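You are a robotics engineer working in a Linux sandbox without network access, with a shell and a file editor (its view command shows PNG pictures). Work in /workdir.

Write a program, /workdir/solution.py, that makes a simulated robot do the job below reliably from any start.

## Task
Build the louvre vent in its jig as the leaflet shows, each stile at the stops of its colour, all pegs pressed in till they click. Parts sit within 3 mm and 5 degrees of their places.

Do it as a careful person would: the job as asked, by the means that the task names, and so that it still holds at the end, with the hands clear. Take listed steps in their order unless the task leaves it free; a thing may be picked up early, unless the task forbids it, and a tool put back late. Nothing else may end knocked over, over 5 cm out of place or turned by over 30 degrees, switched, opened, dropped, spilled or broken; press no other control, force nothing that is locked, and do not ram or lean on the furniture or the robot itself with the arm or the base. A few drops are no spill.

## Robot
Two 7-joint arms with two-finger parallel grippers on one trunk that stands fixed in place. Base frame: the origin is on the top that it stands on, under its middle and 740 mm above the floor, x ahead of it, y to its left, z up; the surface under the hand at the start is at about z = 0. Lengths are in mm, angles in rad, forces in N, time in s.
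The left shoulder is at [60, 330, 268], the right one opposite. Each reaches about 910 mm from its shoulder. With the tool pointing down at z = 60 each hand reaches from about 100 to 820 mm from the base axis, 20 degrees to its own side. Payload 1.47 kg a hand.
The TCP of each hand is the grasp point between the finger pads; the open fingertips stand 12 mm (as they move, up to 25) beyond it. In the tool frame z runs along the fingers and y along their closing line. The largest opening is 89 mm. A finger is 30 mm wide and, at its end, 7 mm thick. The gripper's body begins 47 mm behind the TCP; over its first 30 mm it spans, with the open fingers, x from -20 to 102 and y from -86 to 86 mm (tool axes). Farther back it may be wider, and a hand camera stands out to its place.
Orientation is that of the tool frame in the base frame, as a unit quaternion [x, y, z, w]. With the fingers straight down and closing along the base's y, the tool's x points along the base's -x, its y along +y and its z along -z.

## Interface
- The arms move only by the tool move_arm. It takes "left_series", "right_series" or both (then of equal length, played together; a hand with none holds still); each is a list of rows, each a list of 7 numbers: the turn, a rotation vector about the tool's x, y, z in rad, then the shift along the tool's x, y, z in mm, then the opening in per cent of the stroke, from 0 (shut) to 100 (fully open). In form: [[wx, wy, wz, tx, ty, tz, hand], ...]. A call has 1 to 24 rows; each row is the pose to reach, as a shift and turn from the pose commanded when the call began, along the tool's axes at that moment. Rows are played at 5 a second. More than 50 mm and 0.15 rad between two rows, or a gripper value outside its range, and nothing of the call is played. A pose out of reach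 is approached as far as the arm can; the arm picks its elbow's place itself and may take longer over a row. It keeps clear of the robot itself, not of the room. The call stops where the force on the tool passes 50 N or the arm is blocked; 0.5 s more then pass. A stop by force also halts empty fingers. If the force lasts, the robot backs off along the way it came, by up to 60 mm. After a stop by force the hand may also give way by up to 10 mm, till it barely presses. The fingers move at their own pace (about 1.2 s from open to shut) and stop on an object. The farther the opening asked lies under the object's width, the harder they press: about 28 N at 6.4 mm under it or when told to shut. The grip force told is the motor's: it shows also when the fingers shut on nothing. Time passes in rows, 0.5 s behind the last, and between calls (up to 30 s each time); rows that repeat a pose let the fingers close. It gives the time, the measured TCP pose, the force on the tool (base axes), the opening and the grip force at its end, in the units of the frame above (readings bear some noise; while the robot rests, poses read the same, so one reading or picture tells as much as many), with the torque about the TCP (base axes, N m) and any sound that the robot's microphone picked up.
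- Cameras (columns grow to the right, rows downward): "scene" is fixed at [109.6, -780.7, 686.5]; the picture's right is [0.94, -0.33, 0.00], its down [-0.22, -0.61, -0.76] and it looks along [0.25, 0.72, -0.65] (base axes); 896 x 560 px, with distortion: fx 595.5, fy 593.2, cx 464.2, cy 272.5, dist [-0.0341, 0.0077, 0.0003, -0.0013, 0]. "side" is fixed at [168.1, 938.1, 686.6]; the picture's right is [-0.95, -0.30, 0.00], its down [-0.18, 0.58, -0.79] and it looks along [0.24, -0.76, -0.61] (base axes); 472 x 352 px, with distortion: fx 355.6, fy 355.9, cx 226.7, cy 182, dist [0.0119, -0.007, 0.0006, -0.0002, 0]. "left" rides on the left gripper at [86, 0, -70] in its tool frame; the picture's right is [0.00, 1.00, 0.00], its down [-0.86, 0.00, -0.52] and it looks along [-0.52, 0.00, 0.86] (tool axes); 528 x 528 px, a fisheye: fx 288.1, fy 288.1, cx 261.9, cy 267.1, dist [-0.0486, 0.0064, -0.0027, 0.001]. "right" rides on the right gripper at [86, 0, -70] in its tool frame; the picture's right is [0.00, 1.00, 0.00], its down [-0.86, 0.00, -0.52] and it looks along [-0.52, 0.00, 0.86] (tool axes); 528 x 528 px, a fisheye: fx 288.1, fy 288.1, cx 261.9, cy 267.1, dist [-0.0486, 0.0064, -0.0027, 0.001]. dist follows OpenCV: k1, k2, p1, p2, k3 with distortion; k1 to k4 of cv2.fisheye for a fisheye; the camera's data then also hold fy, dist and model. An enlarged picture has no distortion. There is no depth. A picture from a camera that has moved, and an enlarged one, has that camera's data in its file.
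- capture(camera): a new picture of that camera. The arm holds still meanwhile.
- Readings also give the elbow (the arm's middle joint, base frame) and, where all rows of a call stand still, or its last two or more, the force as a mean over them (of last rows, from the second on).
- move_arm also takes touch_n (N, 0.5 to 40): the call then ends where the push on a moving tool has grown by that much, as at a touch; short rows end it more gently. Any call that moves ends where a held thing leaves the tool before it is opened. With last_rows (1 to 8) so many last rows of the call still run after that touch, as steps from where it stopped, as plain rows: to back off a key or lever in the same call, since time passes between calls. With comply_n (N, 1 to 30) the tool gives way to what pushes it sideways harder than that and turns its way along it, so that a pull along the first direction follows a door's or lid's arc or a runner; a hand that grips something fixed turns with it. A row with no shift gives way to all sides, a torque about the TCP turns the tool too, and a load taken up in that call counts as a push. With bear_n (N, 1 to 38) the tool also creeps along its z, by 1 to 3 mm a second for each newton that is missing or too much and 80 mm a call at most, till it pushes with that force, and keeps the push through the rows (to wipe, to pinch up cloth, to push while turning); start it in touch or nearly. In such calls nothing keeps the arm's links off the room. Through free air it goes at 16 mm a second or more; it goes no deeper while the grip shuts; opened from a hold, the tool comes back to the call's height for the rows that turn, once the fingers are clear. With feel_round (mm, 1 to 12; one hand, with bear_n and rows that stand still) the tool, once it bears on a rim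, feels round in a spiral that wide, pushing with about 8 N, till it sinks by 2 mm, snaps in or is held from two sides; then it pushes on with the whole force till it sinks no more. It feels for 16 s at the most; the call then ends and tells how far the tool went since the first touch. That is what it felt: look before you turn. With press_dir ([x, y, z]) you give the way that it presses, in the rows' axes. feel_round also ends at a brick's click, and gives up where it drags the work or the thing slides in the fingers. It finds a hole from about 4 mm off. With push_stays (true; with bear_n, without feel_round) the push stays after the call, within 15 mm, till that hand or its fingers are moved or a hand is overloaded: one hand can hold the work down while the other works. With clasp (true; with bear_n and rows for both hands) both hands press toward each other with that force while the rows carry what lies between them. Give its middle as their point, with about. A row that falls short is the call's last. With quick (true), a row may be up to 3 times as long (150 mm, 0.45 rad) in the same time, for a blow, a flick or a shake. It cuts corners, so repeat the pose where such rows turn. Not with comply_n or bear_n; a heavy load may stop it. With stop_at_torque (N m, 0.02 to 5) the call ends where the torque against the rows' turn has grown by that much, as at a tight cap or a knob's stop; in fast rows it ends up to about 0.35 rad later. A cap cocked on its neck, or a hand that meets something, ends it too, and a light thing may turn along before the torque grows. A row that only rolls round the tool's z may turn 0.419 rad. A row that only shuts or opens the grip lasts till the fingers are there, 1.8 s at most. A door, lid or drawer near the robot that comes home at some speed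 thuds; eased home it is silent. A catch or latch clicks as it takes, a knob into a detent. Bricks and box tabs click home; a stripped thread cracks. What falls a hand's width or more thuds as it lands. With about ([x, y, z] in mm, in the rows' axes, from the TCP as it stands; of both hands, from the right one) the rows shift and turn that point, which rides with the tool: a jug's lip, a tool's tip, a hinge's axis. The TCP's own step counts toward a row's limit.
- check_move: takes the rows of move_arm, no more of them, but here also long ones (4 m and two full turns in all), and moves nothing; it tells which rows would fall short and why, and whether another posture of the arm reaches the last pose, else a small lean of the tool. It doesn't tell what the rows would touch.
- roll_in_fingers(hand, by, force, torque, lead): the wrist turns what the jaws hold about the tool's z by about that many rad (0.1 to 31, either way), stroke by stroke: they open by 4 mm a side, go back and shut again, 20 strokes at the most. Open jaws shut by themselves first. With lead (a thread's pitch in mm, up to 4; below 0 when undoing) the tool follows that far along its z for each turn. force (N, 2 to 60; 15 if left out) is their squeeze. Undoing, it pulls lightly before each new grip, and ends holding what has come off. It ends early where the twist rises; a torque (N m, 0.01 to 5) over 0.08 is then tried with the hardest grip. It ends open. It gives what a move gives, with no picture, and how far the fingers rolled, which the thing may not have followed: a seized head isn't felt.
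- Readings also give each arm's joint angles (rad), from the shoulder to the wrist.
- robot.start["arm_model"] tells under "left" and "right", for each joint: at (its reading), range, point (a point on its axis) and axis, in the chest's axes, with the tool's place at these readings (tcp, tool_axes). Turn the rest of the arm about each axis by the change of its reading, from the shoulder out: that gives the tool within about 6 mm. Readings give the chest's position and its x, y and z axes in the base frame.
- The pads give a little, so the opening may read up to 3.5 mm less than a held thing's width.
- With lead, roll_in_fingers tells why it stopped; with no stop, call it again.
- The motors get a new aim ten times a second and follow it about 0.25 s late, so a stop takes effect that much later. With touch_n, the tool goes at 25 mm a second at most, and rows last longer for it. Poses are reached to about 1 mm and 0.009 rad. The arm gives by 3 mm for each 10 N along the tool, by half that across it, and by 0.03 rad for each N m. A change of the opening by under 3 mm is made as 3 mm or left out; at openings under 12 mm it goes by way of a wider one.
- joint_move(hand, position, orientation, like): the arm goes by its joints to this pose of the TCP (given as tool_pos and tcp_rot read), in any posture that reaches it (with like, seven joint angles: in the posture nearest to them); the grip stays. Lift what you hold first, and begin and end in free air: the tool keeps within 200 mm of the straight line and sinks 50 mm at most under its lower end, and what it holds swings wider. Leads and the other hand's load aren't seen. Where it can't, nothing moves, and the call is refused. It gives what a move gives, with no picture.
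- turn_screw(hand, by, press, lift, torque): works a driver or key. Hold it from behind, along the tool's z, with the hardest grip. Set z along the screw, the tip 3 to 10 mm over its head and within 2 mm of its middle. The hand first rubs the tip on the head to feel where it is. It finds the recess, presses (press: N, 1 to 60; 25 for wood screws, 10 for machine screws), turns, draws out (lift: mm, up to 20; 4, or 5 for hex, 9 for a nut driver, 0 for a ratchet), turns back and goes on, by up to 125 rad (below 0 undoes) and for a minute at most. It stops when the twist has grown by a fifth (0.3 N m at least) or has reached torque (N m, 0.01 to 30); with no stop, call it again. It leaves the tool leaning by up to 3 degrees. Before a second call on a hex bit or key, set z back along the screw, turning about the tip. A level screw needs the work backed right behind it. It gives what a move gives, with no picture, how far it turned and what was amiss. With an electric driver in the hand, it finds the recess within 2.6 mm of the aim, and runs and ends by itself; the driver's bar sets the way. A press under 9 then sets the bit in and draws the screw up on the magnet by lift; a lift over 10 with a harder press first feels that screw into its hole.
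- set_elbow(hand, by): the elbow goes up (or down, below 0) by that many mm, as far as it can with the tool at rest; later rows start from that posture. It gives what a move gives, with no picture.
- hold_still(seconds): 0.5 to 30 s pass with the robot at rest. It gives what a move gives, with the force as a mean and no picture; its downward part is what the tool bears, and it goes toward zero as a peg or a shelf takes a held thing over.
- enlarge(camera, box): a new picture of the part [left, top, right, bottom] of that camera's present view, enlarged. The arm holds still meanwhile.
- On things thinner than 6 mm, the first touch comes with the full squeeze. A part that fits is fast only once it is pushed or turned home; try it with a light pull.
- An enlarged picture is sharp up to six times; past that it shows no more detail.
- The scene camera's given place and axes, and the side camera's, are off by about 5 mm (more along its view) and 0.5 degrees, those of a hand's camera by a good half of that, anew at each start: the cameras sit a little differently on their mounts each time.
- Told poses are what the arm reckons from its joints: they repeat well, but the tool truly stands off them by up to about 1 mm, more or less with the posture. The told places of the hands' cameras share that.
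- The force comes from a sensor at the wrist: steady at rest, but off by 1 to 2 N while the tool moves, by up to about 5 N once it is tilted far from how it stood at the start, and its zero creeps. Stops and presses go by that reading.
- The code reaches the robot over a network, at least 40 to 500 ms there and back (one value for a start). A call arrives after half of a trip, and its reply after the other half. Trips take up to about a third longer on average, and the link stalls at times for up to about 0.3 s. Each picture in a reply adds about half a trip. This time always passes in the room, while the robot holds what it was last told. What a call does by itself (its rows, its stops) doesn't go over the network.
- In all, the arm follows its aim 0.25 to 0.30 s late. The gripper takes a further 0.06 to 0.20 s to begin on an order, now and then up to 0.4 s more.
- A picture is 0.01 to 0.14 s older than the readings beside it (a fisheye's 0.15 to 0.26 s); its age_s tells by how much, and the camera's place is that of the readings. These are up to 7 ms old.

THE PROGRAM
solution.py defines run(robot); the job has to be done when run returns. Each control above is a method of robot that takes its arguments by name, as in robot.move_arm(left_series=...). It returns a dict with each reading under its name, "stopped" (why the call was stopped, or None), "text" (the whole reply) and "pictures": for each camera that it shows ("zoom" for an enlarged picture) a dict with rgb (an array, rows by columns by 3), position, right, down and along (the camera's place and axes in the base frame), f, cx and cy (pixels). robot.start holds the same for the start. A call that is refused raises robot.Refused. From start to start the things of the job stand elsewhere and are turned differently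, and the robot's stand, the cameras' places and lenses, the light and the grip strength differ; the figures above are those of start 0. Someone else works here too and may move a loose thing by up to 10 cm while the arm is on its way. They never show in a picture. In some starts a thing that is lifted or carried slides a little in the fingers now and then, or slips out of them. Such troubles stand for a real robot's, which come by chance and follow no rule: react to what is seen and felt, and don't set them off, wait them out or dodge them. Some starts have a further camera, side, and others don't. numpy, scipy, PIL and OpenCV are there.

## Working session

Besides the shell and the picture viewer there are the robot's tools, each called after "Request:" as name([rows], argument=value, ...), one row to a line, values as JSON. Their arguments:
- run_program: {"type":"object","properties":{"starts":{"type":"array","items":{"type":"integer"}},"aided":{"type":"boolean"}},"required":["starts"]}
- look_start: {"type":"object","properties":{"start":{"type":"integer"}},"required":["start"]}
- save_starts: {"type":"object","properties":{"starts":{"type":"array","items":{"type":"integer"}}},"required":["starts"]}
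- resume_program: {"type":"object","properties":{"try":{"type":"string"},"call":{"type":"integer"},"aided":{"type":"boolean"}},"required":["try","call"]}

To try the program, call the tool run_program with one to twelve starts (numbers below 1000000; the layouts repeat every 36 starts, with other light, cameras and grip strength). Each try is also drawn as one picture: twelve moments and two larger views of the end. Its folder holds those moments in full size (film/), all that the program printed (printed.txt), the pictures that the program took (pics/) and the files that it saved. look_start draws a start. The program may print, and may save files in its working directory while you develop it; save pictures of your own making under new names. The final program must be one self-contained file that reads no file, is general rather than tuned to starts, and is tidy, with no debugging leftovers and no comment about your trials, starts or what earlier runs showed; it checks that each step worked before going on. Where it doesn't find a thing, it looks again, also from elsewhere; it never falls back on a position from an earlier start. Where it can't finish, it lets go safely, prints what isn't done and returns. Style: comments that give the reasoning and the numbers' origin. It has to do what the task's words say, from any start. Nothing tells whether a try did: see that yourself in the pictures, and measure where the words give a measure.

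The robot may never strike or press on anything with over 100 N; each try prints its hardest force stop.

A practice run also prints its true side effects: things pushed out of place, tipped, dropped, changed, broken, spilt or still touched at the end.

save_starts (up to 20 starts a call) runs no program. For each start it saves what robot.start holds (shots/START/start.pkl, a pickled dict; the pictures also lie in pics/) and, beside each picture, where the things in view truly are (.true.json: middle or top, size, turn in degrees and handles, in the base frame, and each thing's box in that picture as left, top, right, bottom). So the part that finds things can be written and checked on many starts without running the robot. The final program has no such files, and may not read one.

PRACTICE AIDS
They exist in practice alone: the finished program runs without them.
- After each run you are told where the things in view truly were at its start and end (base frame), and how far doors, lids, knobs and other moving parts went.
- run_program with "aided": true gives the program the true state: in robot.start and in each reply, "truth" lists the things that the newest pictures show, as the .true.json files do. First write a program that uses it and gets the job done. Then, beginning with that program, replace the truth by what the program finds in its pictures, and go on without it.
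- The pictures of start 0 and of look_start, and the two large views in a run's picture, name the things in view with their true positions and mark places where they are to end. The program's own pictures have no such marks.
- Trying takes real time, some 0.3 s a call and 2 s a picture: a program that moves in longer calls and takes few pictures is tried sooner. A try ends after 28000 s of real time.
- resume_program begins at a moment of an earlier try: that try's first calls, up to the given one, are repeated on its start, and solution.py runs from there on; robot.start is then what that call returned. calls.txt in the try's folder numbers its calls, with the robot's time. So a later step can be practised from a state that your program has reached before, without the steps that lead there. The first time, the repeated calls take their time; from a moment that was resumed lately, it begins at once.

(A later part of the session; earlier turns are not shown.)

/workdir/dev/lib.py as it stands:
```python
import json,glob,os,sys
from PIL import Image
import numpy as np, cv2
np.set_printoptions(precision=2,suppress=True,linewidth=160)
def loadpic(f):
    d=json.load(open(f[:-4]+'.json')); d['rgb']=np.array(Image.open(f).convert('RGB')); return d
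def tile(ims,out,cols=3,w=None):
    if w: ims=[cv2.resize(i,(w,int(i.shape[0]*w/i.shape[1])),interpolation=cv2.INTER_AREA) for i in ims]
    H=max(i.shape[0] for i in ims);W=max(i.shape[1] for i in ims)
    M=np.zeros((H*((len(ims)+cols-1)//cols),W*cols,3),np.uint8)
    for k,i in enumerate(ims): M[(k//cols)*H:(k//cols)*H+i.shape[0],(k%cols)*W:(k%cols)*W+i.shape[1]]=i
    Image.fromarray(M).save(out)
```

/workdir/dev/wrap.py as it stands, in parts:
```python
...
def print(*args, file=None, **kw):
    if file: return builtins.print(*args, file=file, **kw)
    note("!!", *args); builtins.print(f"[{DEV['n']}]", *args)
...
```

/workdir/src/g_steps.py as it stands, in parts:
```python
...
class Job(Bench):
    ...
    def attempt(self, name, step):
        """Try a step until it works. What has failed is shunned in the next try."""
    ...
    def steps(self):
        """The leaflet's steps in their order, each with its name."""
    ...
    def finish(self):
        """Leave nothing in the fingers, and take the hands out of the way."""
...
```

```bash
cd /workdir; sed -n 331,640p src/g_steps.py
```

```text
        for thing in self.things:
            if thing.fixed and thing.shape not in (POST, LEAFLET, RACK):
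                vent.add(apply(thing.place, thing.shape.points), thing.shape.tangents @ thing.place[:3, :3].T)
                vent.boxes += thing.solids()
        return vent

    def sight(self, view, others):
        """Where the vent appears in this view. The arm's own errors change with its posture."""
        seen, share = fit([view], self.vent(), np.eye(4), [0.003, 0.003, 0.004, 1.2, 1.2, 1.2], 2.5, others)
        note("sight", share, to_six(seen))
        return seen

    def hold_over(self, arm, hover, holder=None):
        """Hold the load at hover, and see how it sits in the fingers and where the vent is."""
        thing = arm.load
        self.travel(arm, hover @ arm.grip @ shift(SLAT_ASIDE * (thing.shape is SLAT)))
        thing.place = arm.tool @ inv(arm.grip)
        view = self.look_at(arm, thing)
        # Between the pads a thing can slide, and swivel about their closing line. Of a slat that
        # is seen edge-on, a swivel cannot be told from a slide.
        swivel = 0 if thing.shape is SLAT and arm.width < 20 else 0.06
        spread = in_axes_of(inv(arm.grip), (0.01, swivel, 0.003), (3, 0.7, 2))
        slips = [shift(x, 0, z) for x, z in ((0, 0), (5, 0), (-5, 0), (0, 4), (0, -4), (0, 8), (10, 0), (-10, 0))]
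        slips += [turn(EY, angle) for angle in (0.1, -0.1, 0.2, -0.2) if swivel]
        place, share = best_fit([view], thing.shape, [arm.tool @ slip @ inv(arm.grip) for slip in slips], spread, 3.0, enough=0.7)
        note("held", share, to_six(inv(thing.place) @ place))
        if share < (0.4 if isinstance(thing.shape, Peg) else 0.5):
            show(view, [thing], "held")
            raise Trouble(f"the {thing.shape.name} is not in the fingers as it was")
        thing.place, arm.grip = place, inv(place) @ arm.tool
        seen = self.sight(view, thing.solids(0.5))
        if holder:
            place, share = fit([view], holder.shape, seen @ holder.place, [0.001, 0.001, 0.005, 1, 1, 0.2], 1.5,
                               thing.solids(0.5) + self.solids(holder, thing, seen=seen))
            note("holder", share, to_six(inv(seen @ holder.place) @ place))
            seen = place @ inv(holder.place)
        show(view, [thing, Thing(self.vent(), seen)], "held")
        return seen

    def inspect(self, arm, thing, seat):
        """Measure a part that was let go, against the vent. Returns how far it is off its seat."""
        self.travel(arm, arm.aimed @ shift(z=-35), FULL_GAP)
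        view, shape = arm.look(), thing.shape
        seen = self.sight(view, thing.solids(0.5))
        place, share = fit([view], shape, seen @ seat, [0.02, 0.02, 0.02, 2, 2, 2], 3.0, self.solids(thing, seen=seen))
        show(view, [Thing(shape, place), Thing(self.vent(), seen)], "inspect")
        thing.place = inv(seen) @ place
        off = np.linalg.norm(apply(thing.place, shape.body(1e4)) - apply(seat, shape.body(1e4)), axis=1).max()
        note("inspect", shape.name, share, to_six(inv(seat) @ thing.place), off)
        return off if share > 0.55 else np.inf

    def lay_in(self, shape, seat, hover, *way):
        """Bring a long part into its seat. hover is the pose in which it is looked at, and way are
        its poses as it goes in, all in the seat's frame."""
        arm, goal = self.fetch(shape, seat)
        thing, spin = arm.load, inv(seat) @ goal
        for _ in range(3):
            into = self.hold_over(arm, seat @ hover @ spin) @ seat
            held = spin @ arm.grip
            arm.move(into @ hover @ held, into @ way[0] @ held)
            arm.move(*[into @ step @ held for step in way], stride=4, touch_n=14)
            note("in", to_six(inv(into) @ arm.tool @ inv(held)), arm.force)
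            if (inv(into) @ arm.tool @ inv(held))[2, 3] < 6.5:      # past all chamfers, it drops the rest of the way
                break
            arm.move(into @ shift(z=hover[2, 3]) @ held, stride=8)
        else:
            raise Trouble(f"the {shape.name} does not go into its seat")
        self.let_go(arm)
        if self.inspect(arm, thing, goal) > 3.2:
            self.lose(thing)
            raise Gone(f"the {shape.name} is not fully in its seat")
        thing.fixed = True

    def put_stile(self, shape, side):
        """The stops' chamfers lead it in."""
        self.lay_in(shape, flat(STILE_X * side, 0, PLATE, -np.pi / 2), shift(z=22), shift(z=14), shift(z=-2.5))

    def put_slat(self, k):
        """A slat has 1 mm of play each way, no more than the arm's own errors.

        So it goes in tipped: one end into its groove's mouth, along to that groove's floor, then
        the other end. A groove's lower wall reaches 9 mm further out than its upper one, and there
        the slat is let down onto that wall. It then slides under the upper wall's sharp lip by its
        own weight. If it were pushed down, friction at one end could wedge it like a drawer.
        """
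        stiles = self.all(RED_STILE) + self.all(BLUE_STILE)
        ends = [apply(stile.place, (k * GROOVE_PITCH + GROOVE_MOUTH, 0, 40)) for stile in stiles]
        mouth = pose((ends[0] + ends[1]) / 2) @ turn(EZ, np.arctan2(*(ends[1] - ends[0])[1::-1]))
        seat = mouth @ turn(EX, np.pi / 4) @ shift(z=22 - GROOVE_LENGTH)
        arm, goal = self.fetch(SLAT, seat)
        slat, spin = arm.load, pose(rotation=(inv(seat) @ goal)[:3, :3])
        into = self.hold_over(arm, seat @ shift(-1.5, 2.3, 68) @ spin) @ seat
        held = spin @ arm.grip

        def follow(steps, **how):
            """Steps are along the slat, off the groove's middle, out of the seat, and a tip."""
            poses = [into @ shift(x, y, z) @ turn(EY, tip) @ held for x, y, z, tip in steps]
            if not arm.move(*poses, **how):
                arm.move(into @ shift(0, 2.3, 68) @ held, stride=8)
                raise Trouble("the slat does not go into its grooves")

        follow([(-1.5, 2.3, 68, 0), (-1.5, 2.3, 61, 0.05)])
        entry = [(-1.5, 2.3, 50.5, 0.05), (1.5, 2.3, 50.5, 0.05), (1.5, 2.3, 46.5, 0), (0.3, 2.3, 46.5, 0)]
        follow(np.repeat(entry, 2, axis=0), stride=4, touch_n=14)
        note("in", to_six(inv(into) @ arm.tool @ inv(held)), arm.force)
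        if arm.width < 20:
            # Opened by twice 2.3 mm, the lower pad lines up with the lower wall, and bears the slat.
            arm.load = None
            arm.set_gap(12.6)
            arm.move(into @ shift(0.3, 2.3, 18) @ held, stride=4, touch_n=6)
            arm.move(into @ shift(0.3, 1, 46) @ held, opening=15, stride=12)
        else:
            follow([(0, -2, 46.5, 0)] * 3 + [(0, -2, 41, 0), (0, -0.5, SHALLOW, 0)], stride=4, touch_n=20)
            self.let_go(arm)
        slat.place = seat
        self.push_home(slat)
        slat.fixed = True

    def push_home(self, slat):
        """Feel for a slat's upper edge with the shut fingertips, and push it home if it hangs."""
        grips = [Grip(tool, 0, 0, 0) for tool in fingers_at((0, 0, 22), 0, 0, 0)]
        choice = self.plan(slat, grips, [slat.place])
        if choice:
            arm, home = choice[0], slat.place @ choice[1].tool
            self.travel(arm, home @ shift(z=-30), 0)
            touched = not arm.move(home @ shift(z=5), stride=5, touch_n=3)
            note("touch", to_six(inv(home) @ arm.tool), arm.force)
            if touched and (inv(home) @ arm.tool)[2, 3] < -3:
                arm.move(home @ shift(z=5), stride=3, touch_n=10)
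                note("push", to_six(inv(home) @ arm.tool), arm.force)
            short = -(inv(home) @ arm.tool)[2, 3]
            arm.move(home @ shift(z=-35), stride=12)
        if not choice or not touched or short > 3:
            self.lose(slat)
            raise Gone("the slat is not fully in its grooves")

    def put_rail(self, side):
        """Tipped, so that one shoulder drops between the stiles and then guides the other."""
        out = 1.5 * side
        way = [shift(x, y * out, z) @ turn(EY, tip) for x, y, z, tip in (
            (-4, 1, 40, 0.08), (-4, 1, 32, 0.08), (-4, 1, 21, 0.08), (2, 1, 21, 0.08), (2, 1, 16, 0.02),
            (1, 0.5, 10, 0), (0, 0, 4, 0), (0, 0, -2.5, 0))]
        self.lay_in(RAIL, shift(0, RAIL_Y * side, PLATE), *way)

    def put_bead(self, stile):
        self.lay_in(BEAD, stile.place @ shift(z=40), shift(z=10), shift(z=5), shift(z=-1.5))

    def put_peg(self, shape, holder, mouth):
        """Push a peg through its holder and into the tight part of the stile's hole. Let go
        any higher, it would rattle there and might jump out."""
        arm, turned = self.fetch(shape, holder.place @ mouth @ shift(z=-10))
        peg, clicks = arm.load, arm.clicks
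        mouth = inv(holder.place) @ turned @ shift(z=10)

        def sunk():
            return -(inv(hole) @ arm.tool @ inv(arm.grip))[2, 3]

        for _ in range(3):
            hole = self.hold_over(arm, holder.place @ mouth @ shift(z=8), holder) @ holder.place @ mouth
            free = free_length(arm.grip, arm.gap)
            enough = min(PEG_THROUGH[shape] + 2, free - 1.5)
            arm.move(hole @ shift(z=3) @ arm.grip)
            arm.move(hole @ shift(z=-min(free + 1, PEG_DEPTH[shape] - 6)) @ arm.grip, stride=3, touch_n=6)
            note("in", free, to_six(inv(hole) @ arm.tool @ inv(arm.grip)), arm.force)
            for _ in range(2):      # its tip may stand on the holder, and then again on the stile
                if sunk() < enough:
                    arm.move(*[arm.aimed] * 3, bear_n=8, feel_round=3, press_dir=(-arm.aimed[2, :3]).tolist())
                    note("felt", to_six(inv(hole) @ arm.tool @ inv(arm.grip)), arm.force)
            if sunk() >= enough:
                break
            arm.move(shift(z=8 + sunk()) @ arm.tool, stride=8)
        else:
            raise Trouble(f"the {shape.name} does not go into its hole")
        depth = sunk()
        arm.move(arm.tool)      # takes the push off
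        self.let_go(arm)
        peg.place = holder.place @ mouth @ shift(z=-depth)
        peg.fixed, peg.clicked = True, arm.clicks > clicks
        show(self.look_at(arm, peg), [peg], "freed")

    def ease_in(self, peg):
        """Take a peg whose tip stands beside the lower hole, and feel round for that hole."""
        choice = self.plan(peg, standing_grips(peg), [peg.place])
        if choice is None:
            raise Trouble(f"no hand can grip the {peg.shape.name}")
        arm, grip, _ = choice
        self.grasp(peg, arm, grip)
        start, clicks = arm.tool, arm.clicks
        arm.move(*[arm.aimed] * 3, bear_n=12, feel_round=3)
        note("eased", to_six(inv(start) @ arm.tool), arm.force, arm.clicks - clicks)
        self.let_go(arm)
        peg.clicked = arm.clicks > clicks

    def press_peg(self, shape, holder, mouth):
        """Press a peg with the shut fingertips until it clicks."""
        seat = holder.place @ mouth @ shift(z=-PEG_DEPTH[shape])
        self.seat = holder.place @ mouth @ shift(z=-10)
        if not any(apart(peg.place, seat) < 30 for peg in self.all(shape, True)):
            self.put_peg(shape, holder, mouth)
        peg = min(self.all(shape, True), key=lambda peg: apart(peg.place, seat))
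        if self.failed:
            self.ease_in(peg)
        if peg.clicked:
            return
        choice = self.plan(peg, pressing_grips(peg), [seat])
        if choice is None:
            raise Trouble(f"no hand can press the {shape.name}")
        arm, grip, _ = choice
        home = shift(z=seat[2, 3] - peg.place[2, 3]) @ peg.place @ grip.tool
        clicks = arm.clicks
        self.travel(arm, shift(z=26) @ home, 0)
        arm.move(shift(z=-3) @ home, stride=5, touch_n=3)
        note("touch", to_six(inv(home) @ arm.tool), arm.force)
        for force in (22, 38):
            if arm.stopped or force > 22:
                arm.move(*[arm.aimed] * 10, bear_n=force, comply_n=1)
                note("press", to_six(inv(home) @ arm.tool), arm.force, arm.clicks - clicks)
            proud = arm.tool[2, 3] - home[2, 3]
            if arm.clicks > clicks or not -2 < proud < 16:
                break
        arm.move(shift(z=28) @ home)
        peg.place, peg.clicked = shift(z=max(proud, 0) + seat[2, 3] - peg.place[2, 3]) @ peg.place, arm.clicks > clicks
        if proud < -2 and not peg.clicked:
            self.lose(peg)
            raise Gone(f"the {shape.name} is not in its hole")
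        if not peg.clicked:
            raise Trouble(f"the {shape.name} did not click")

    # ----- The job

    def attempt(self, name, step):
        """Try a step until it works. What has failed is shunned in the next try."""
        self.failed.clear()
        fresh = True
        for _ in range(8):
            try:
                self.unload()
                for arm in self.arms:
                    if arm.wound or not fresh:
                        self.use(arm)
                        self.park(arm)
                        arm.unwind()
                fresh = True
                return step()
            except Gone as trouble:
                print(f"{name}: {trouble}")
            except (Trouble, self.both[0].robot.Refused) as trouble:
                print(f"{name}: {trouble}")
                self.failed[self.choice or (None, 0)] += 1
                fresh = self.failed.total() % 2
        raise Stuck("it failed eight times")

    def calibrate_arms(self):
        able = [arm for arm in self.both[::-1] if self.calibrate(arm)]
        if not able:
            raise Trouble("no hand gets round the jig to measure it")
        self.arms = able

    def find_parts(self):
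        """All of the kit, before any of it is touched: each part is also in the way of the others."""
        self.survey([RED_STILE, BLUE_STILE, RAIL], (0, -300), 380, 6)
        self.survey([SLAT, BLOCK, BEAD], (-40, 330), 360, 6)
        slats = self.all(SLAT)
        if slats:
            middle = np.mean([slat.middle[:2] for slat in slats], 0)
            self.things = [thing for thing in self.things if thing.shape is not RACK]
            self.things.append(Thing(RACK, flat(*middle, 0, yaw_of(slats[0].place)), True))
        self.search_block()
        self.survey([BUTTON_PEG], self.all(BLOCK)[0].middle if self.all(BLOCK) else (0, 300), 300, 5)

    def steps(self):
        """The leaflet's steps in their order, each with its name."""
        yield "find the jig", self.find_jig
        yield "calibrate the cameras", self.calibrate_arms
        yield "find the leaflet", self.find_leaflet
        yield "find the parts", self.find_parts
        yield "red stile", lambda: self.put_stile(RED_STILE, -1)
        yield "blue stile", lambda: self.put_stile(BLUE_STILE, 1)
        for k in range(-2, 3):
            yield f"slat {k + 3}", functools.partial(self.put_slat, k)
        for side in (-1, 1):
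            yield "rail", functools.partial(self.put_rail, side)
        for step, rail, x in itertools.product((self.put_peg, self.press_peg), self.all(RAIL), (-STILE_X, STILE_X)):
            yield "corner peg", functools.partial(step, CORNER_PEG, rail, shift(x, 0, 40))
        for stile in self.all(RED_STILE) + self.all(BLUE_STILE):
            yield "cover bead", functools.partial(self.put_bead, stile)
        for step, bead, x in itertools.product((self.put_peg, self.press_peg), self.all(BEAD), (-BUTTON_Y, BUTTON_Y)):
            yield "button peg", functools.partial(step, BUTTON_PEG, bead, shift(x, 0, 12))

    def finish(self):
        """Leave nothing in the fingers, and take the hands out of the way."""
        failures = (Trouble, Stuck, self.both[0].robot.Refused)
        with contextlib.suppress(*failures):
            self.unload()
        for arm in self.both:
            with contextlib.suppress(*failures):
                if arm.load:        # no free place was found for it: it is set down where it is
                    arm.move(shift(z=-arm.tool[2, 3]) @ arm.aimed, stride=5, touch_n=4)
                    self.let_go(arm)
            arm.load = None
            with contextlib.suppress(*failures):
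                self.park(arm)
```

```bash
cd /workdir; cat > src/h_run.py <<'EOF'


def run(robot):
    job = Job(robot)
    try:
        for name, step in job.steps():
            job.attempt(name, step)
        print("The vent is built.")
    except Stuck as trouble:
        print(f"Not done: '{name}' and all steps after it, because {trouble}.")
    finally:
        job.finish()
EOF
cat dev/off.py dev/fake.py dev/t2.py; sed -n '/DROPPED corner/,$p' runs/027_start1/notes.txt | grep -v '^\[[0-9]*\] cand' | head -60 | cut -c1-170
```

```text
# offline helpers: load the sources, views with a run's calibration
import sys; sys.path.insert(0,'/workdir/dev')
from lib import *
import pickle
def note(*a): print(*a)
def show(*a): pass
for _f in sorted(glob.glob('/workdir/src/*.py')): exec(compile(open(_f).read(),_f,'exec'))
CAM=pose((86,0,-70),np.array([[0,1,0],[-0.8558,0,-0.5173],[-0.5173,0,0.8558]]).T)
def state(run,k='*'): return pickle.load(open(sorted(glob.glob(f'/workdir/runs/{run}/state{k}*.pkl') or glob.glob(f'/workdir/runs/{run}*/state{k}*.pkl'))[-1],'rb'))
def picfile(run,n):
    d=sorted(glob.glob(f'/workdir/runs/{run}*'))[0]
    if not os.path.exists(d+'/log.txt'): return glob.glob(f'{d}/pics/{n:03d}_*.png')[0]
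    ns=[int(l.split()[0]) for l in open(d+'/log.txt') if l.split()[1] in ('capture','enlarge')]
    fs=sorted(glob.glob(d+'/pics/*.png'),key=lambda f:int(os.path.basename(f).split('_')[0]))
    return fs[len(fs)-len(ns):][ns.index(n)]
def getview(run,n,arm,gap=88.8):
    f=picfile(run,n)
    v=View(loadpic(f),inv(arm['origin']),arm['mount'],[],arm['tint'])
    v.tool=inv(arm['origin'])@v.told@inv(CAM); v.blockers=[(v.tool@m,h+1) for m,h in hand_boxes(gap)[:8]]
    return v
def overlay(view,items,s=2,others=()):
    im=cv2.resize(view.rgb.astype(np.uint8),None,fx=s,fy=s,interpolation=cv2.INTER_CUBIC)
    for shape,place in items:
        _,px,*_=drawn_edges(view,shape,place,others)
        for u in px: cv2.circle(im,tuple(np.round(((u+0.5)*s-0.5)*16).astype(int)),14,(0,255,0),-1,cv2.LINE_AA,4)
    return im
import re
SH={s.name:s for s in list(globals().values()) if isinstance(s,Shape)}
def p6(t):
    v=np.array([float(x) for x in re.findall(r'-?\d+\.?\d*(?:e-?\d+)?',t)][:6]); v[:3]=np.radians(v[:3]); return from_six(v)
def f6(m): a=to_six(m); return f"<{np.degrees(a[:3]).round(1)} {a[3:].round(1)}>"
def events(run):
    d=sorted(glob.glob(f'/workdir/runs/{run}*'))[0]; st=state(run); arms={a['side']:a for a in st['arms']}
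    for l in open(d+'/notes.txt'):
        m=re.match(r'\[(\d+)\] (\w+) (.*)',l)
        if not m: continue
        n,kind,rest=int(m[1]),m[2],m[3]
        if kind=='take': grip=p6(rest); wd=[float(x) for x in re.findall(r'\d+\.?\d*',rest[rest.index('>'):].replace('float64',''))]
        if kind=='confirm':
            m=re.match(r'(.*) (left|right) ',rest); shape,side=SH[m[1]],m[2]
        if kind in('confirm','held'): yield n,kind,shape,arms[side],grip,wd,rest
from off import *
def fakejob(run,k='*'):
    st=state(run,k)
    class R:
        start=dict(st['start'], text='', pictures={s: dict(p, rgb=np.zeros((528, 528, 3), np.uint8) + 60) for s, p in zip(('right', 'left'), st['first'])})
    job=Job(R())
    job.back=st.get('back',385); job.arms=[a for a in job.both if a.side in st.get('working',('left','right'))]
    for arm,d in zip(job.both,st['arms']):
        vars(arm).update(d); arm.reaches=lambda poses:True
        if arm.side==st['active']: job.active=arm
    job.use=lambda arm:None
    for name,d in st['things']:
        t=Thing(SH[name],None); vars(t).update(d); job.things.append(t)
    return job
from fake import *
import time
np.set_printoptions(precision=2,suppress=True,linewidth=200)
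job=fakejob('018_start0','23'); arm=job.both[1]
for shape in (BUTTON_PEG,CORNER_PEG):
  for rest in RESTS[shape]:
    print([(round(float(g.cost),1),round(float(free_length(g.tool,g.width)),1)) for g in lying_grips(Thing(shape,rest.pose))[::2]])
peg=[t for t in job.all(BUTTON_PEG,False)][2]
for bead in job.all(BEAD):
  for x in (-54,54):
    c=job.plan(peg,fitting_grips(peg),turns_of(BUTTON_PEG,bead.place@shift(x,0,2)))
    if not c: peg=job.all(BUTTON_PEG,False)[1]; print('none'); continue
    arm,grip,seat=c; arm.load,arm.grip,arm.gap=peg,grip.tool,16; arm.aim=arm.origin@shift(z=35)@peg.place@grip.tool
    t=time.time(); way=next(job.routes(arm,shift(z=18)@seat@grip.tool,16)); print(arm.side,time.time()-t,[tuple((w@inv(arm.grip))[:3,3].round().astype(int).tolist()) for w in way][::2])
    arm.load=None
[656] DROPPED corner peg <[ 0.1 -0.2 55.4] [-140.2   81.4   39.9]>
[657] !! corner peg: the corner peg slipped out of the fingers
[664] close [-139.32  104.17    5.02] 0.89
[664]       true-est close [ 0.6  1.5 -1.3]
[674] take <[69.2 69.2 69.4] [-18.1  -9.   26.9]> (np.float64(54.0), np.float64(64.0), 3.625)
[681] confirm corner peg right 0.91 <[ 0.1 -0.2  0. ] [0.6 0.  1.4]>
[681]       true-est take [-1.5  1.8 -0.7]
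[683] confirm corner peg right 0.00 <[-0. -0. -0.] [0. 0. 0.]>
[683]       true-est take [-1.5  1.8 -0.7]
[684] !! corner peg: the corner peg did not come between the fingers
[691] close [-138.43  103.12    4.88] 0.90
[691]       true-est close [-2.3  1.4 -1. ]
[694] take <[-69.1  69.1 -69.4] [-18.   -9.   26.9]> (np.float64(54.0), np.float64(64.0), 3.625)
[699] confirm corner peg right 0.91 <[ 0.1 -0.4  0. ] [ 0.1 -0.2 -1.7]>
[699]       true-est take [-2.  -0.2 -1.1]
[701] confirm corner peg right 0.87 <[ 0.1 -0.1 -0. ] [-0.   0.3 -0.1]>
[701]       true-est take [-2.2 -0.4 -1.2]
[733] take <[-127.3  127.3    0. ] [-0.  -0.  67.9]> (np.float64(10.0), np.float64(20.0), 0)
[738] confirm corner peg left 0.47 <[ 0.2  0.1 -0. ] [-0.2 -0.2 -0.5]>
[738]       true-est take [ 0.   0.9 -0.6]
[740] confirm corner peg left 0.62 <[ 0.  -0.1  0. ] [-0.1 -0.   0.6]>
[740]       true-est take [ 0.   1.  -1.2]
[748] held 0.78 <[ 0.1 -0.7 -0. ] [-0.3 -0.2  0.1]>
[748] sight 0.62 <[-0.2 -0.2  0.1] [-0.6  0.3 -0.2]>
[748] holder 0.83 <[-0.  -0.  -0.1] [0.1 0.2 0.1]>
[748]       true-est held [ 0.2  0.3 -0.9]
[750] in 42.14 <[ 0.3 -0.1 -0.2] [  0.3  -0.4 -27.8]> [-0.4  1.7  3.9]
[754]       true-est freed [-0.2  1.1 -1.4]
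[754] ===== 15 corner peg 1514s
[756] take <[-127.3  127.3    0. ] [-0.  -0.  67.9]> (np.float64(10.0), np.float64(20.0), 0)
[761] confirm corner peg left 0.47 <[-0.5  0.  -0. ] [-0.5 -0.6 -1.5]>
[761]       true-est take [-0.   1.3  0.5]
[763] confirm corner peg left 0.56 <[-0.5 -0.1  0. ] [ 0.2 -0.1 -0.4]>
[763]       true-est take [0.  1.2 0.8]
[769] held 0.72 <[ 1.6 -0.6 -0. ] [-0.3  0.6  2.8]>
[769] sight 0.57 <[0.2 0.  0.1] [-1.3  0.7 -2.5]>
[769] holder 0.75 <[-0.   0.   0.1] [0.4 0.1 0.2]>
[769]       true-est held [ 0.   1.1 -1.5]
[771] in 40.37 <[-0.  -0.2 -0.1] [  0.4  -0.3 -26.3]> [ 0.2  0.  -0.7]
[775]       true-est freed [-1.3  1.3 -4. ]
[775] ===== 16 corner peg 1553s
[797] take <[-0.  89.7  0. ] [-21.   -0.   46.9]> (np.float64(10.0), np.float64(20.0), 0.0)
[803] confirm corner peg right 0.91 <[ 0.1 -0.6  0. ] [ 1.  -1.9 -0.7]>
[803]       true-est take [-0.6  0.9 -0.2]
[805] confirm corner peg right 0.88 <[-0.  -0.1  0. ] [-0.4  0.2 -0.1]>
[805]       true-est take [-0.7  1.1 -0.6]
[832] !! corner peg: no hand can bring the corner peg to its place
[850] take <[-0.  89.7  0. ] [-21.   -0.   46.9]> (np.float64(10.0), np.float64(20.0), 0.0)
[855] confirm corner peg right 0.90 <[ 0.1 -0.6  0. ] [1.  0.5 1. ]>
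[855]       true-est take [-1.   0.5 -0.2]
[857] confirm corner peg right 0.88 <[ 0. -0. -0.] [-0.3  0.1 -0.2]>
[857]       true-est take [-1.2  0.6 -0.5]
[884] !! corner peg: no hand can bring the corner peg to its place
[904] take <[-0.  89.7  0. ] [-21.   -0.   46.9]> (np.float64(10.0), np.float64(20.0), 0.0)
[909] confirm corner peg right 0.90 <[ 0.2 -0.6  0. ] [0.8 0.9 0.3]>
[909]       true-est take [-0.7  1.  -0.3]
[911] confirm corner peg right 0.84 <[ 0.  -0.1 -0. ] [-0.1  0.   0. ]>
[911]       true-est take [-0.7  1.  -0.4]
[938] !! corner peg: no hand can bring the corner peg to its place
[956] take <[-0.  89.7  0. ] [-21.   -0.   46.9]> (np.float64(10.0), np.float64(20.0), 0.0)
```

```bash
cd /workdir; awk '$1>=776 && $1<=835' runs/027_start1/log.txt | cut -c1-260 | sed 's/  */ /g'; grep -n "^83[0-9]" runs/027_start1/truth.txt | tail -1 | cut -c1-900
```

```text
776 check_move left {'left_series': 3} 0.6s left hand would fall short: row 2, 3 (row 2: the arm would meet the other arm; short by 121.0 mm and 0.262 rad; no clear posture reaches the last pose from here; it does with the tool turned by [-0.34
777 check_move left {'left_series': 3} 0.5s left hand would fall short: row 2, 3 (row 2: the arm would meet the other arm; short by 73.0 mm and 0.122 rad; no clear posture reaches the last pose from here; it does with the tool turned by [-0.349
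778 check_move left {'left_series': 3} 0.5s left hand would fall short: row 2, 3 (row 2: the arm would meet the robot's body; short by 84.0 mm and 0.192 rad; no clear posture reaches the last pose from here; it does with the tool turned by [-0.
779 check_move left {'left_series': 3} 0.5s left hand would fall short: row 2, 3 (row 2: the arm would meet the robot's body; short by 70.0 mm and 0.122 rad; no clear posture reaches the last pose from here; it does with the tool turned by [-0.
780 check_move left {'left_series': 3} 0.6s left hand would fall short: row 2, 3 (row 2: the arm would meet the other arm; short by 121.0 mm and 0.262 rad; no clear posture reaches the last pose from here; it does with the tool turned by [-0.34
781 check_move left {'left_series': 3} 0.5s left hand would fall short: row 2, 3 (row 2: the arm would meet the other arm; short by 73.0 mm and 0.122 rad; no clear posture reaches the last pose from here; it does with the tool turned by [-0.349
782 check_move left {'left_series': 3} 0.7s left hand would fall short: row 2, 3 (row 2: the arm would meet the robot's body; short by 84.0 mm and 0.192 rad; no clear posture reaches the last pose from here; it does with the tool turned by [-0.
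783 check_move left {'left_series': 3} 0.5s left hand would fall short: row 2, 3 (row 2: the arm would meet the robot's body; short by 70.0 mm and 0.122 rad; no clear posture reaches the last pose from here; it does with the tool turned by [-0.
784 check_move left {'left_series': 2} 0.6s left hand would fall short: row 1, 2 (row 1: the arm would meet the other arm; short by 113.0 mm and 0.209 rad; no clear posture reaches the last pose from here; it does with the tool turned by [-0.19
785 check_move left {'left_series': 3} 0.5s left hand would fall short: row 2, 3 (row 2: the arm would meet the other arm; short by 113.0 mm and 0.175 rad; no clear posture reaches the last pose from here; it does with the tool turned by [-0.19
786 check_move left {'left_series': 2} 0.5s left hand would fall short: row 1, 2 (row 1: the arm would meet the other arm; short by 113.0 mm and 0.209 rad; no clear posture reaches the last pose from here; it does with the tool turned by [-0.19
787 check_move left {'left_series': 3} 0.4s left hand would fall short: row 2, 3 (row 2: the arm would meet the other arm; short by 113.0 mm and 0.175 rad; no clear posture reaches the last pose from here; it does with the tool turned by [-0.19
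788 check_move left {'left_series': 2} 0.5s left hand would fall short: row 1, 2 (row 1: the arm would meet the other arm; short by 106.0 mm and 0.175 rad; no clear posture reaches the last pose from here; it does with the tool turned by [-0.14
789 check_move left {'left_series': 3} 0.5s left hand would fall short: row 2, 3 (row 2: the arm would meet the other arm; short by 114.0 mm and 0.157 rad; no clear posture reaches the last pose from here; it does with the tool turned by [-0.14
790 check_move left {'left_series': 2} 0.6s left hand would fall short: row 1, 2 (row 1: the arm would meet the other arm; short by 106.0 mm and 0.175 rad; no clear posture reaches the last pose from here; it does with the tool turned by [-0.14
791 check_move left {'left_series': 3} 0.5s left hand would fall short: row 2, 3 (row 2: the arm would meet the other arm; short by 114.0 mm and 0.157 rad; no clear posture reaches the last pose from here; it does with the tool turned by [-0.14
792 check_move left {'left_series': 2} 0.7s every row is in reach
793 move_arm left {'left_series': 6} 1.3s 1147.0 [436.8 348.9 206.6] [0.2 0.2 0.1] 16.8 [-0.07 -0.29 0.02 2.4 0.02 1.02 0.06] None
794 move_arm left {'left_series': 5} 1.3s 1148.9 [335.9 495.9 275.8] [-0.1 0.4 0.2] 16.8 [-0.33 -0.55 -0.18 2.4 -0.09 1.28 0.17] None
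795 move_arm left {'left_series': 4} 1.0s 1150.6 [236.9 608.4 329.7] [-0.1 0.2 0.1] 16.8 [-0.53 -0.55 -0.36 2.22 -0.18 1.44 0.19] None
796 check_move right {'right_series': 2} 0.4s every row is in reach
797 check_move right {'right_series': 2} 0.6s every row is in reach
798 check_move right {'right_series': 2} 0.5s every row is in reach
799 move_arm right {'right_series': 5} 1.2s 1153.1 [ 248.8 -451.7 228.8] [-0.1 0.5 0.3] 20.0 [-0.92 -0.96 0.27 2.74 0.23 1.35 -0.28] None
800 move_arm right {'right_series': 4} 1.0s 1154.6 [ 257.9 -327.4 149.7] [0. 0.5 0.2] 20.0 [-0.51 -1.14 0.53 2.99 0.5 1.27 -0.27] None
801 set_elbow right {'hand': 'right', 'by': 250} 0.8s 1155.9 [ 258.1 -327.8 149.8] [-0.1 0.6 0.1] 20.0 [-0.23 -1.04 0.25 3. 0.24 1.18 -0.04] None {'right hand out of reach, approached as far as the arm can': 'row 1'}
802 move_arm right {'right_series': 4} 1.0s 1157.4 [ 263. -265.5 96.7] [0. 0.6 0.5] 20.0 [-0.01 -0.84 0.42 3.07 0.4 0.9 -0.01] None
803 enlarge None {'camera': 'right', 'box': [192, 158, 333, 299]} 0.7s
804 move_arm right {'right_series': 4, 'touch_n': 6} 2.4s 1161.9 [ 263.9 -262.6 26.3] [-0.2 0.4 0.3] 20.0 [-0.01 -0.41 0.5 3.11 0.47 0.45 -0.01] None
805 enlarge None {'camera': 'right', 'box': [173, 199, 357, 383]} 0.7s
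806 move_arm right {'right_series': 1} 1.3s 1163.8 [ 264. -262.7 26.4] [-0.2 0.6 0.3] 9.6 [-0.01 -0.41 0.5 3.11 0.47 0.45 -0.01] None {'left_mean force': [-0.11, 0.2, 0.06], 'right_mean force': [-0.1, 0.51, 0.36]}
807 move_arm right {'right_series': 3} 1.6s 1165.1 [ 264.5 -263.8 61.8] [-0.1 0.5 0.2] 9.6 [-0.01 -0.64 0.46 3.09 0.44 0.7 -0. ] None
808 check_move right {'right_series': 21} 0.5s every row is in reach
809 move_arm right {'right_series': 22} 5.7s 1170.7 [ 302.2 -265.4 61. ] [-0.2 0.4 0.3] 9.6 [-0.13 -0.46 0.5 2.99 0.39 0.6 -0.04] None
810 move_arm right {'right_series': 8, 'touch_n': 5} 3.1s 1173.3 [ 302.5 -265.7 26.1] [0. 0.8 0.5] 9.6 [-0.16 -0.27 0.54 3.01 0.37 0.39 -0.02] stopped in row 8 (right hand): the force on the tool changed by as much as was asked; the commanded pose now l
811 move_arm right {'right_series': 1} 1.1s 1174.6 [ 302.6 -265.8 26.1] [-0.2 0.4 0.4] 16.8 [-0.16 -0.27 0.54 3.01 0.37 0.39 -0.02] None {'left_mean force': [-0.13, 0.2, 0.07], 'right_mean force': [-0.13, 0.58, 0.41]}
812 move_arm right {'right_series': 3} 0.8s 1175.9 [ 302.5 -265.1 51.7] [0.2 0.5 0.5] 16.8 [-0.13 -0.41 0.5 3. 0.38 0.55 -0.03] None
813 check_move right {'right_series': 2} 0.3s every row is in reach
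814 move_arm right {'right_series': 6} 1.3s 1178.2 [ 278.5 -390.2 190.2] [-0.4 0.1 0.4] 16.8 [-0.45 -0.91 0.16 2.84 0.14 1.2 -0.06] None
815 move_arm right {'right_series': 4} 1.1s 1179.8 [ 255.9 -514.9 270.3] [-0.4 0.1 0.5] 16.8 [-0.71 -0.74 -0.03 2.54 -0.02 1.34 -0.02] None
816 move_arm right {'right_series': 3} 0.9s 1181.1 [ 237.5 -608.1 329.5] [-0.3 0.3 0.3] 16.8 [-0.83 -0.51 -0.14 2.22 -0.06 1.43 0.07] None
817 check_move left {'left_series': 3} 0.7s left hand would fall short: row 2, 3 (row 2: the arm would meet the other arm; short by 135.0 mm and 0.192 rad; no clear posture reaches the last pose from here; it does with the tool turned by [-0.17
818 check_move left {'left_series': 3} 0.6s left hand would fall short: row 2, 3 (row 2: the arm would meet the other arm; short by 134.0 mm and 0.227 rad; no clear posture reaches the last pose from here; it does with the tool turned by [-0.17
819 check_move left {'left_series': 3} 0.7s left hand would fall short: row 2, 3 (row 2: the arm would meet the other arm; short by 113.0 mm and 0.175 rad; no clear posture reaches the last pose from here; it does with the tool turned by [-0.19
820 check_move left {'left_series': 3} 0.7s left hand would fall short: row 2, 3 (row 2: the arm would meet the other arm; short by 132.0 mm and 0.244 rad; no clear posture reaches the last pose from here; it does with the tool turned by [-0.19
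821 check_move left {'left_series': 3} 0.7s left hand would fall short: row 2, 3 (row 2: the arm would meet the other arm; short by 135.0 mm and 0.192 rad; no clear posture reaches the last pose from here; it does with the tool turned by [-0.17
822 check_move left {'left_series': 3} 0.6s left hand would fall short: row 2, 3 (row 2: the arm would meet the other arm; short by 134.0 mm and 0.227 rad; no clear posture reaches the last pose from here; it does with the tool turned by [-0.17
823 check_move left {'left_series': 3} 0.7s left hand would fall short: row 2, 3 (row 2: the arm would meet the other arm; short by 113.0 mm and 0.175 rad; no clear posture reaches the last pose from here; it does with the tool turned by [-0.19
824 check_move left {'left_series': 3} 0.6s left hand would fall short: row 2, 3 (row 2: the arm would meet the other arm; short by 132.0 mm and 0.244 rad; no clear posture reaches the last pose from here; it does with the tool turned by [-0.19
825 check_move left {'left_series': 3} 0.7s left hand would fall short: row 2, 3 (row 2: the arm would meet the other arm; short by 137.0 mm and 0.175 rad; no clear posture reaches the last pose from here; it does with the tool turned by [-0.38
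826 check_move left {'left_series': 3} 0.6s left hand would fall short: row 2, 3 (row 2: the arm would meet the other arm; short by 120.0 mm and 0.192 rad; no clear posture reaches the last pose from here; it does with the tool turned by [-0.38
827 check_move left {'left_series': 3} 0.8s left hand would fall short: row 2, 3 (row 2: the arm would meet the other arm; short by 137.0 mm and 0.175 rad; no clear posture reaches the last pose from here; it does with the tool turned by [-0.38
828 check_move left {'left_series': 3} 0.6s left hand would fall short: row 2, 3 (row 2: the arm would meet the other arm; short by 120.0 mm and 0.192 rad; no clear posture reaches the last pose from here; it does with the tool turned by [-0.38
829 check_move left {'left_series': 3} 0.7s left hand would fall short: row 2, 3 (row 2: the arm would meet the other arm; short by 122.0 mm and 0.14 rad; no clear posture reaches the last pose from here; it does with the tool turned by [-0.017
830 check_move left {'left_series': 3} 0.6s left hand would fall short: row 2, 3 (row 2: the arm would meet the robot's body; short by 120.0 mm and 0.175 rad; no clear posture reaches the last pose from here; it does with the tool turned by [-0
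831 check_move left {'left_series': 3} 0.8s left hand would fall short: row 2, 3 (row 2: the arm would meet the other arm; short by 122.0 mm and 0.14 rad; no clear posture reaches the last pose from here; it does with the tool turned by [-0.017
832 check_move left {'left_series': 3} 0.7s left hand would fall short: row 2, 3 (row 2: the arm would meet the robot's body; short by 120.0 mm and 0.175 rad; no clear posture reaches the last pose from here; it does with the tool turned by [-0
833 check_move left {'left_series': 3} 0.8s left hand would fall short: row 2, 3 (row 2: the arm would meet the other arm; short by 135.0 mm and 0.192 rad; no clear posture reaches the last pose from here; it does with the tool turned by [-0.17
834 check_move left {'left_series': 3} 0.7s left hand would fall short: row 2, 3 (row 2: the arm would meet the other arm; short by 134.0 mm and 0.227 rad; no clear posture reaches the last pose from here; it does with the tool turned by [-0.17
835 check_move left {'left_series': 3} 0.7s left hand would fall short: row 2, 3 (row 2: the arm would meet the other arm; short by 113.0 mm and 0.175 rad; no clear posture reaches the last pose from here; it does with the tool turned by [-0.19
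839:839 [('red-marked stile', [274.0, 15.0, 32.0]), ('lapped rail', [365.0, -102.0, 32.0]), ('cover bead', [503.0, 403.0, 6.0]), ('blue-marked stile', [456.0, 16.0, 32.0]), ('lapped rail', [365.0, 132.0, 32.0]), ('cover bead', [271.0, 523.0, 6.0]), ('louvre slat', [366.0, -57.0, 33.0]), ('louvre slat', [366.0, -21.0, 33.0]), ('louvre slat', [366.0, 15.0, 33.0]), ('louvre slat', [366.0, 51.0, 33.0]), ('louvre slat', [366.0, 87.0, 33.0]), ('corner peg', [455.0, 133.0, 48.0]), ('button peg', [661.0, 226.0, 6.0]), ('corner peg', [274.0, -102.0, 50.0]), ('button peg', [562.0, 325.0, 6.0]), ('corner peg', [323.0, -265.0, 5.0])]
```

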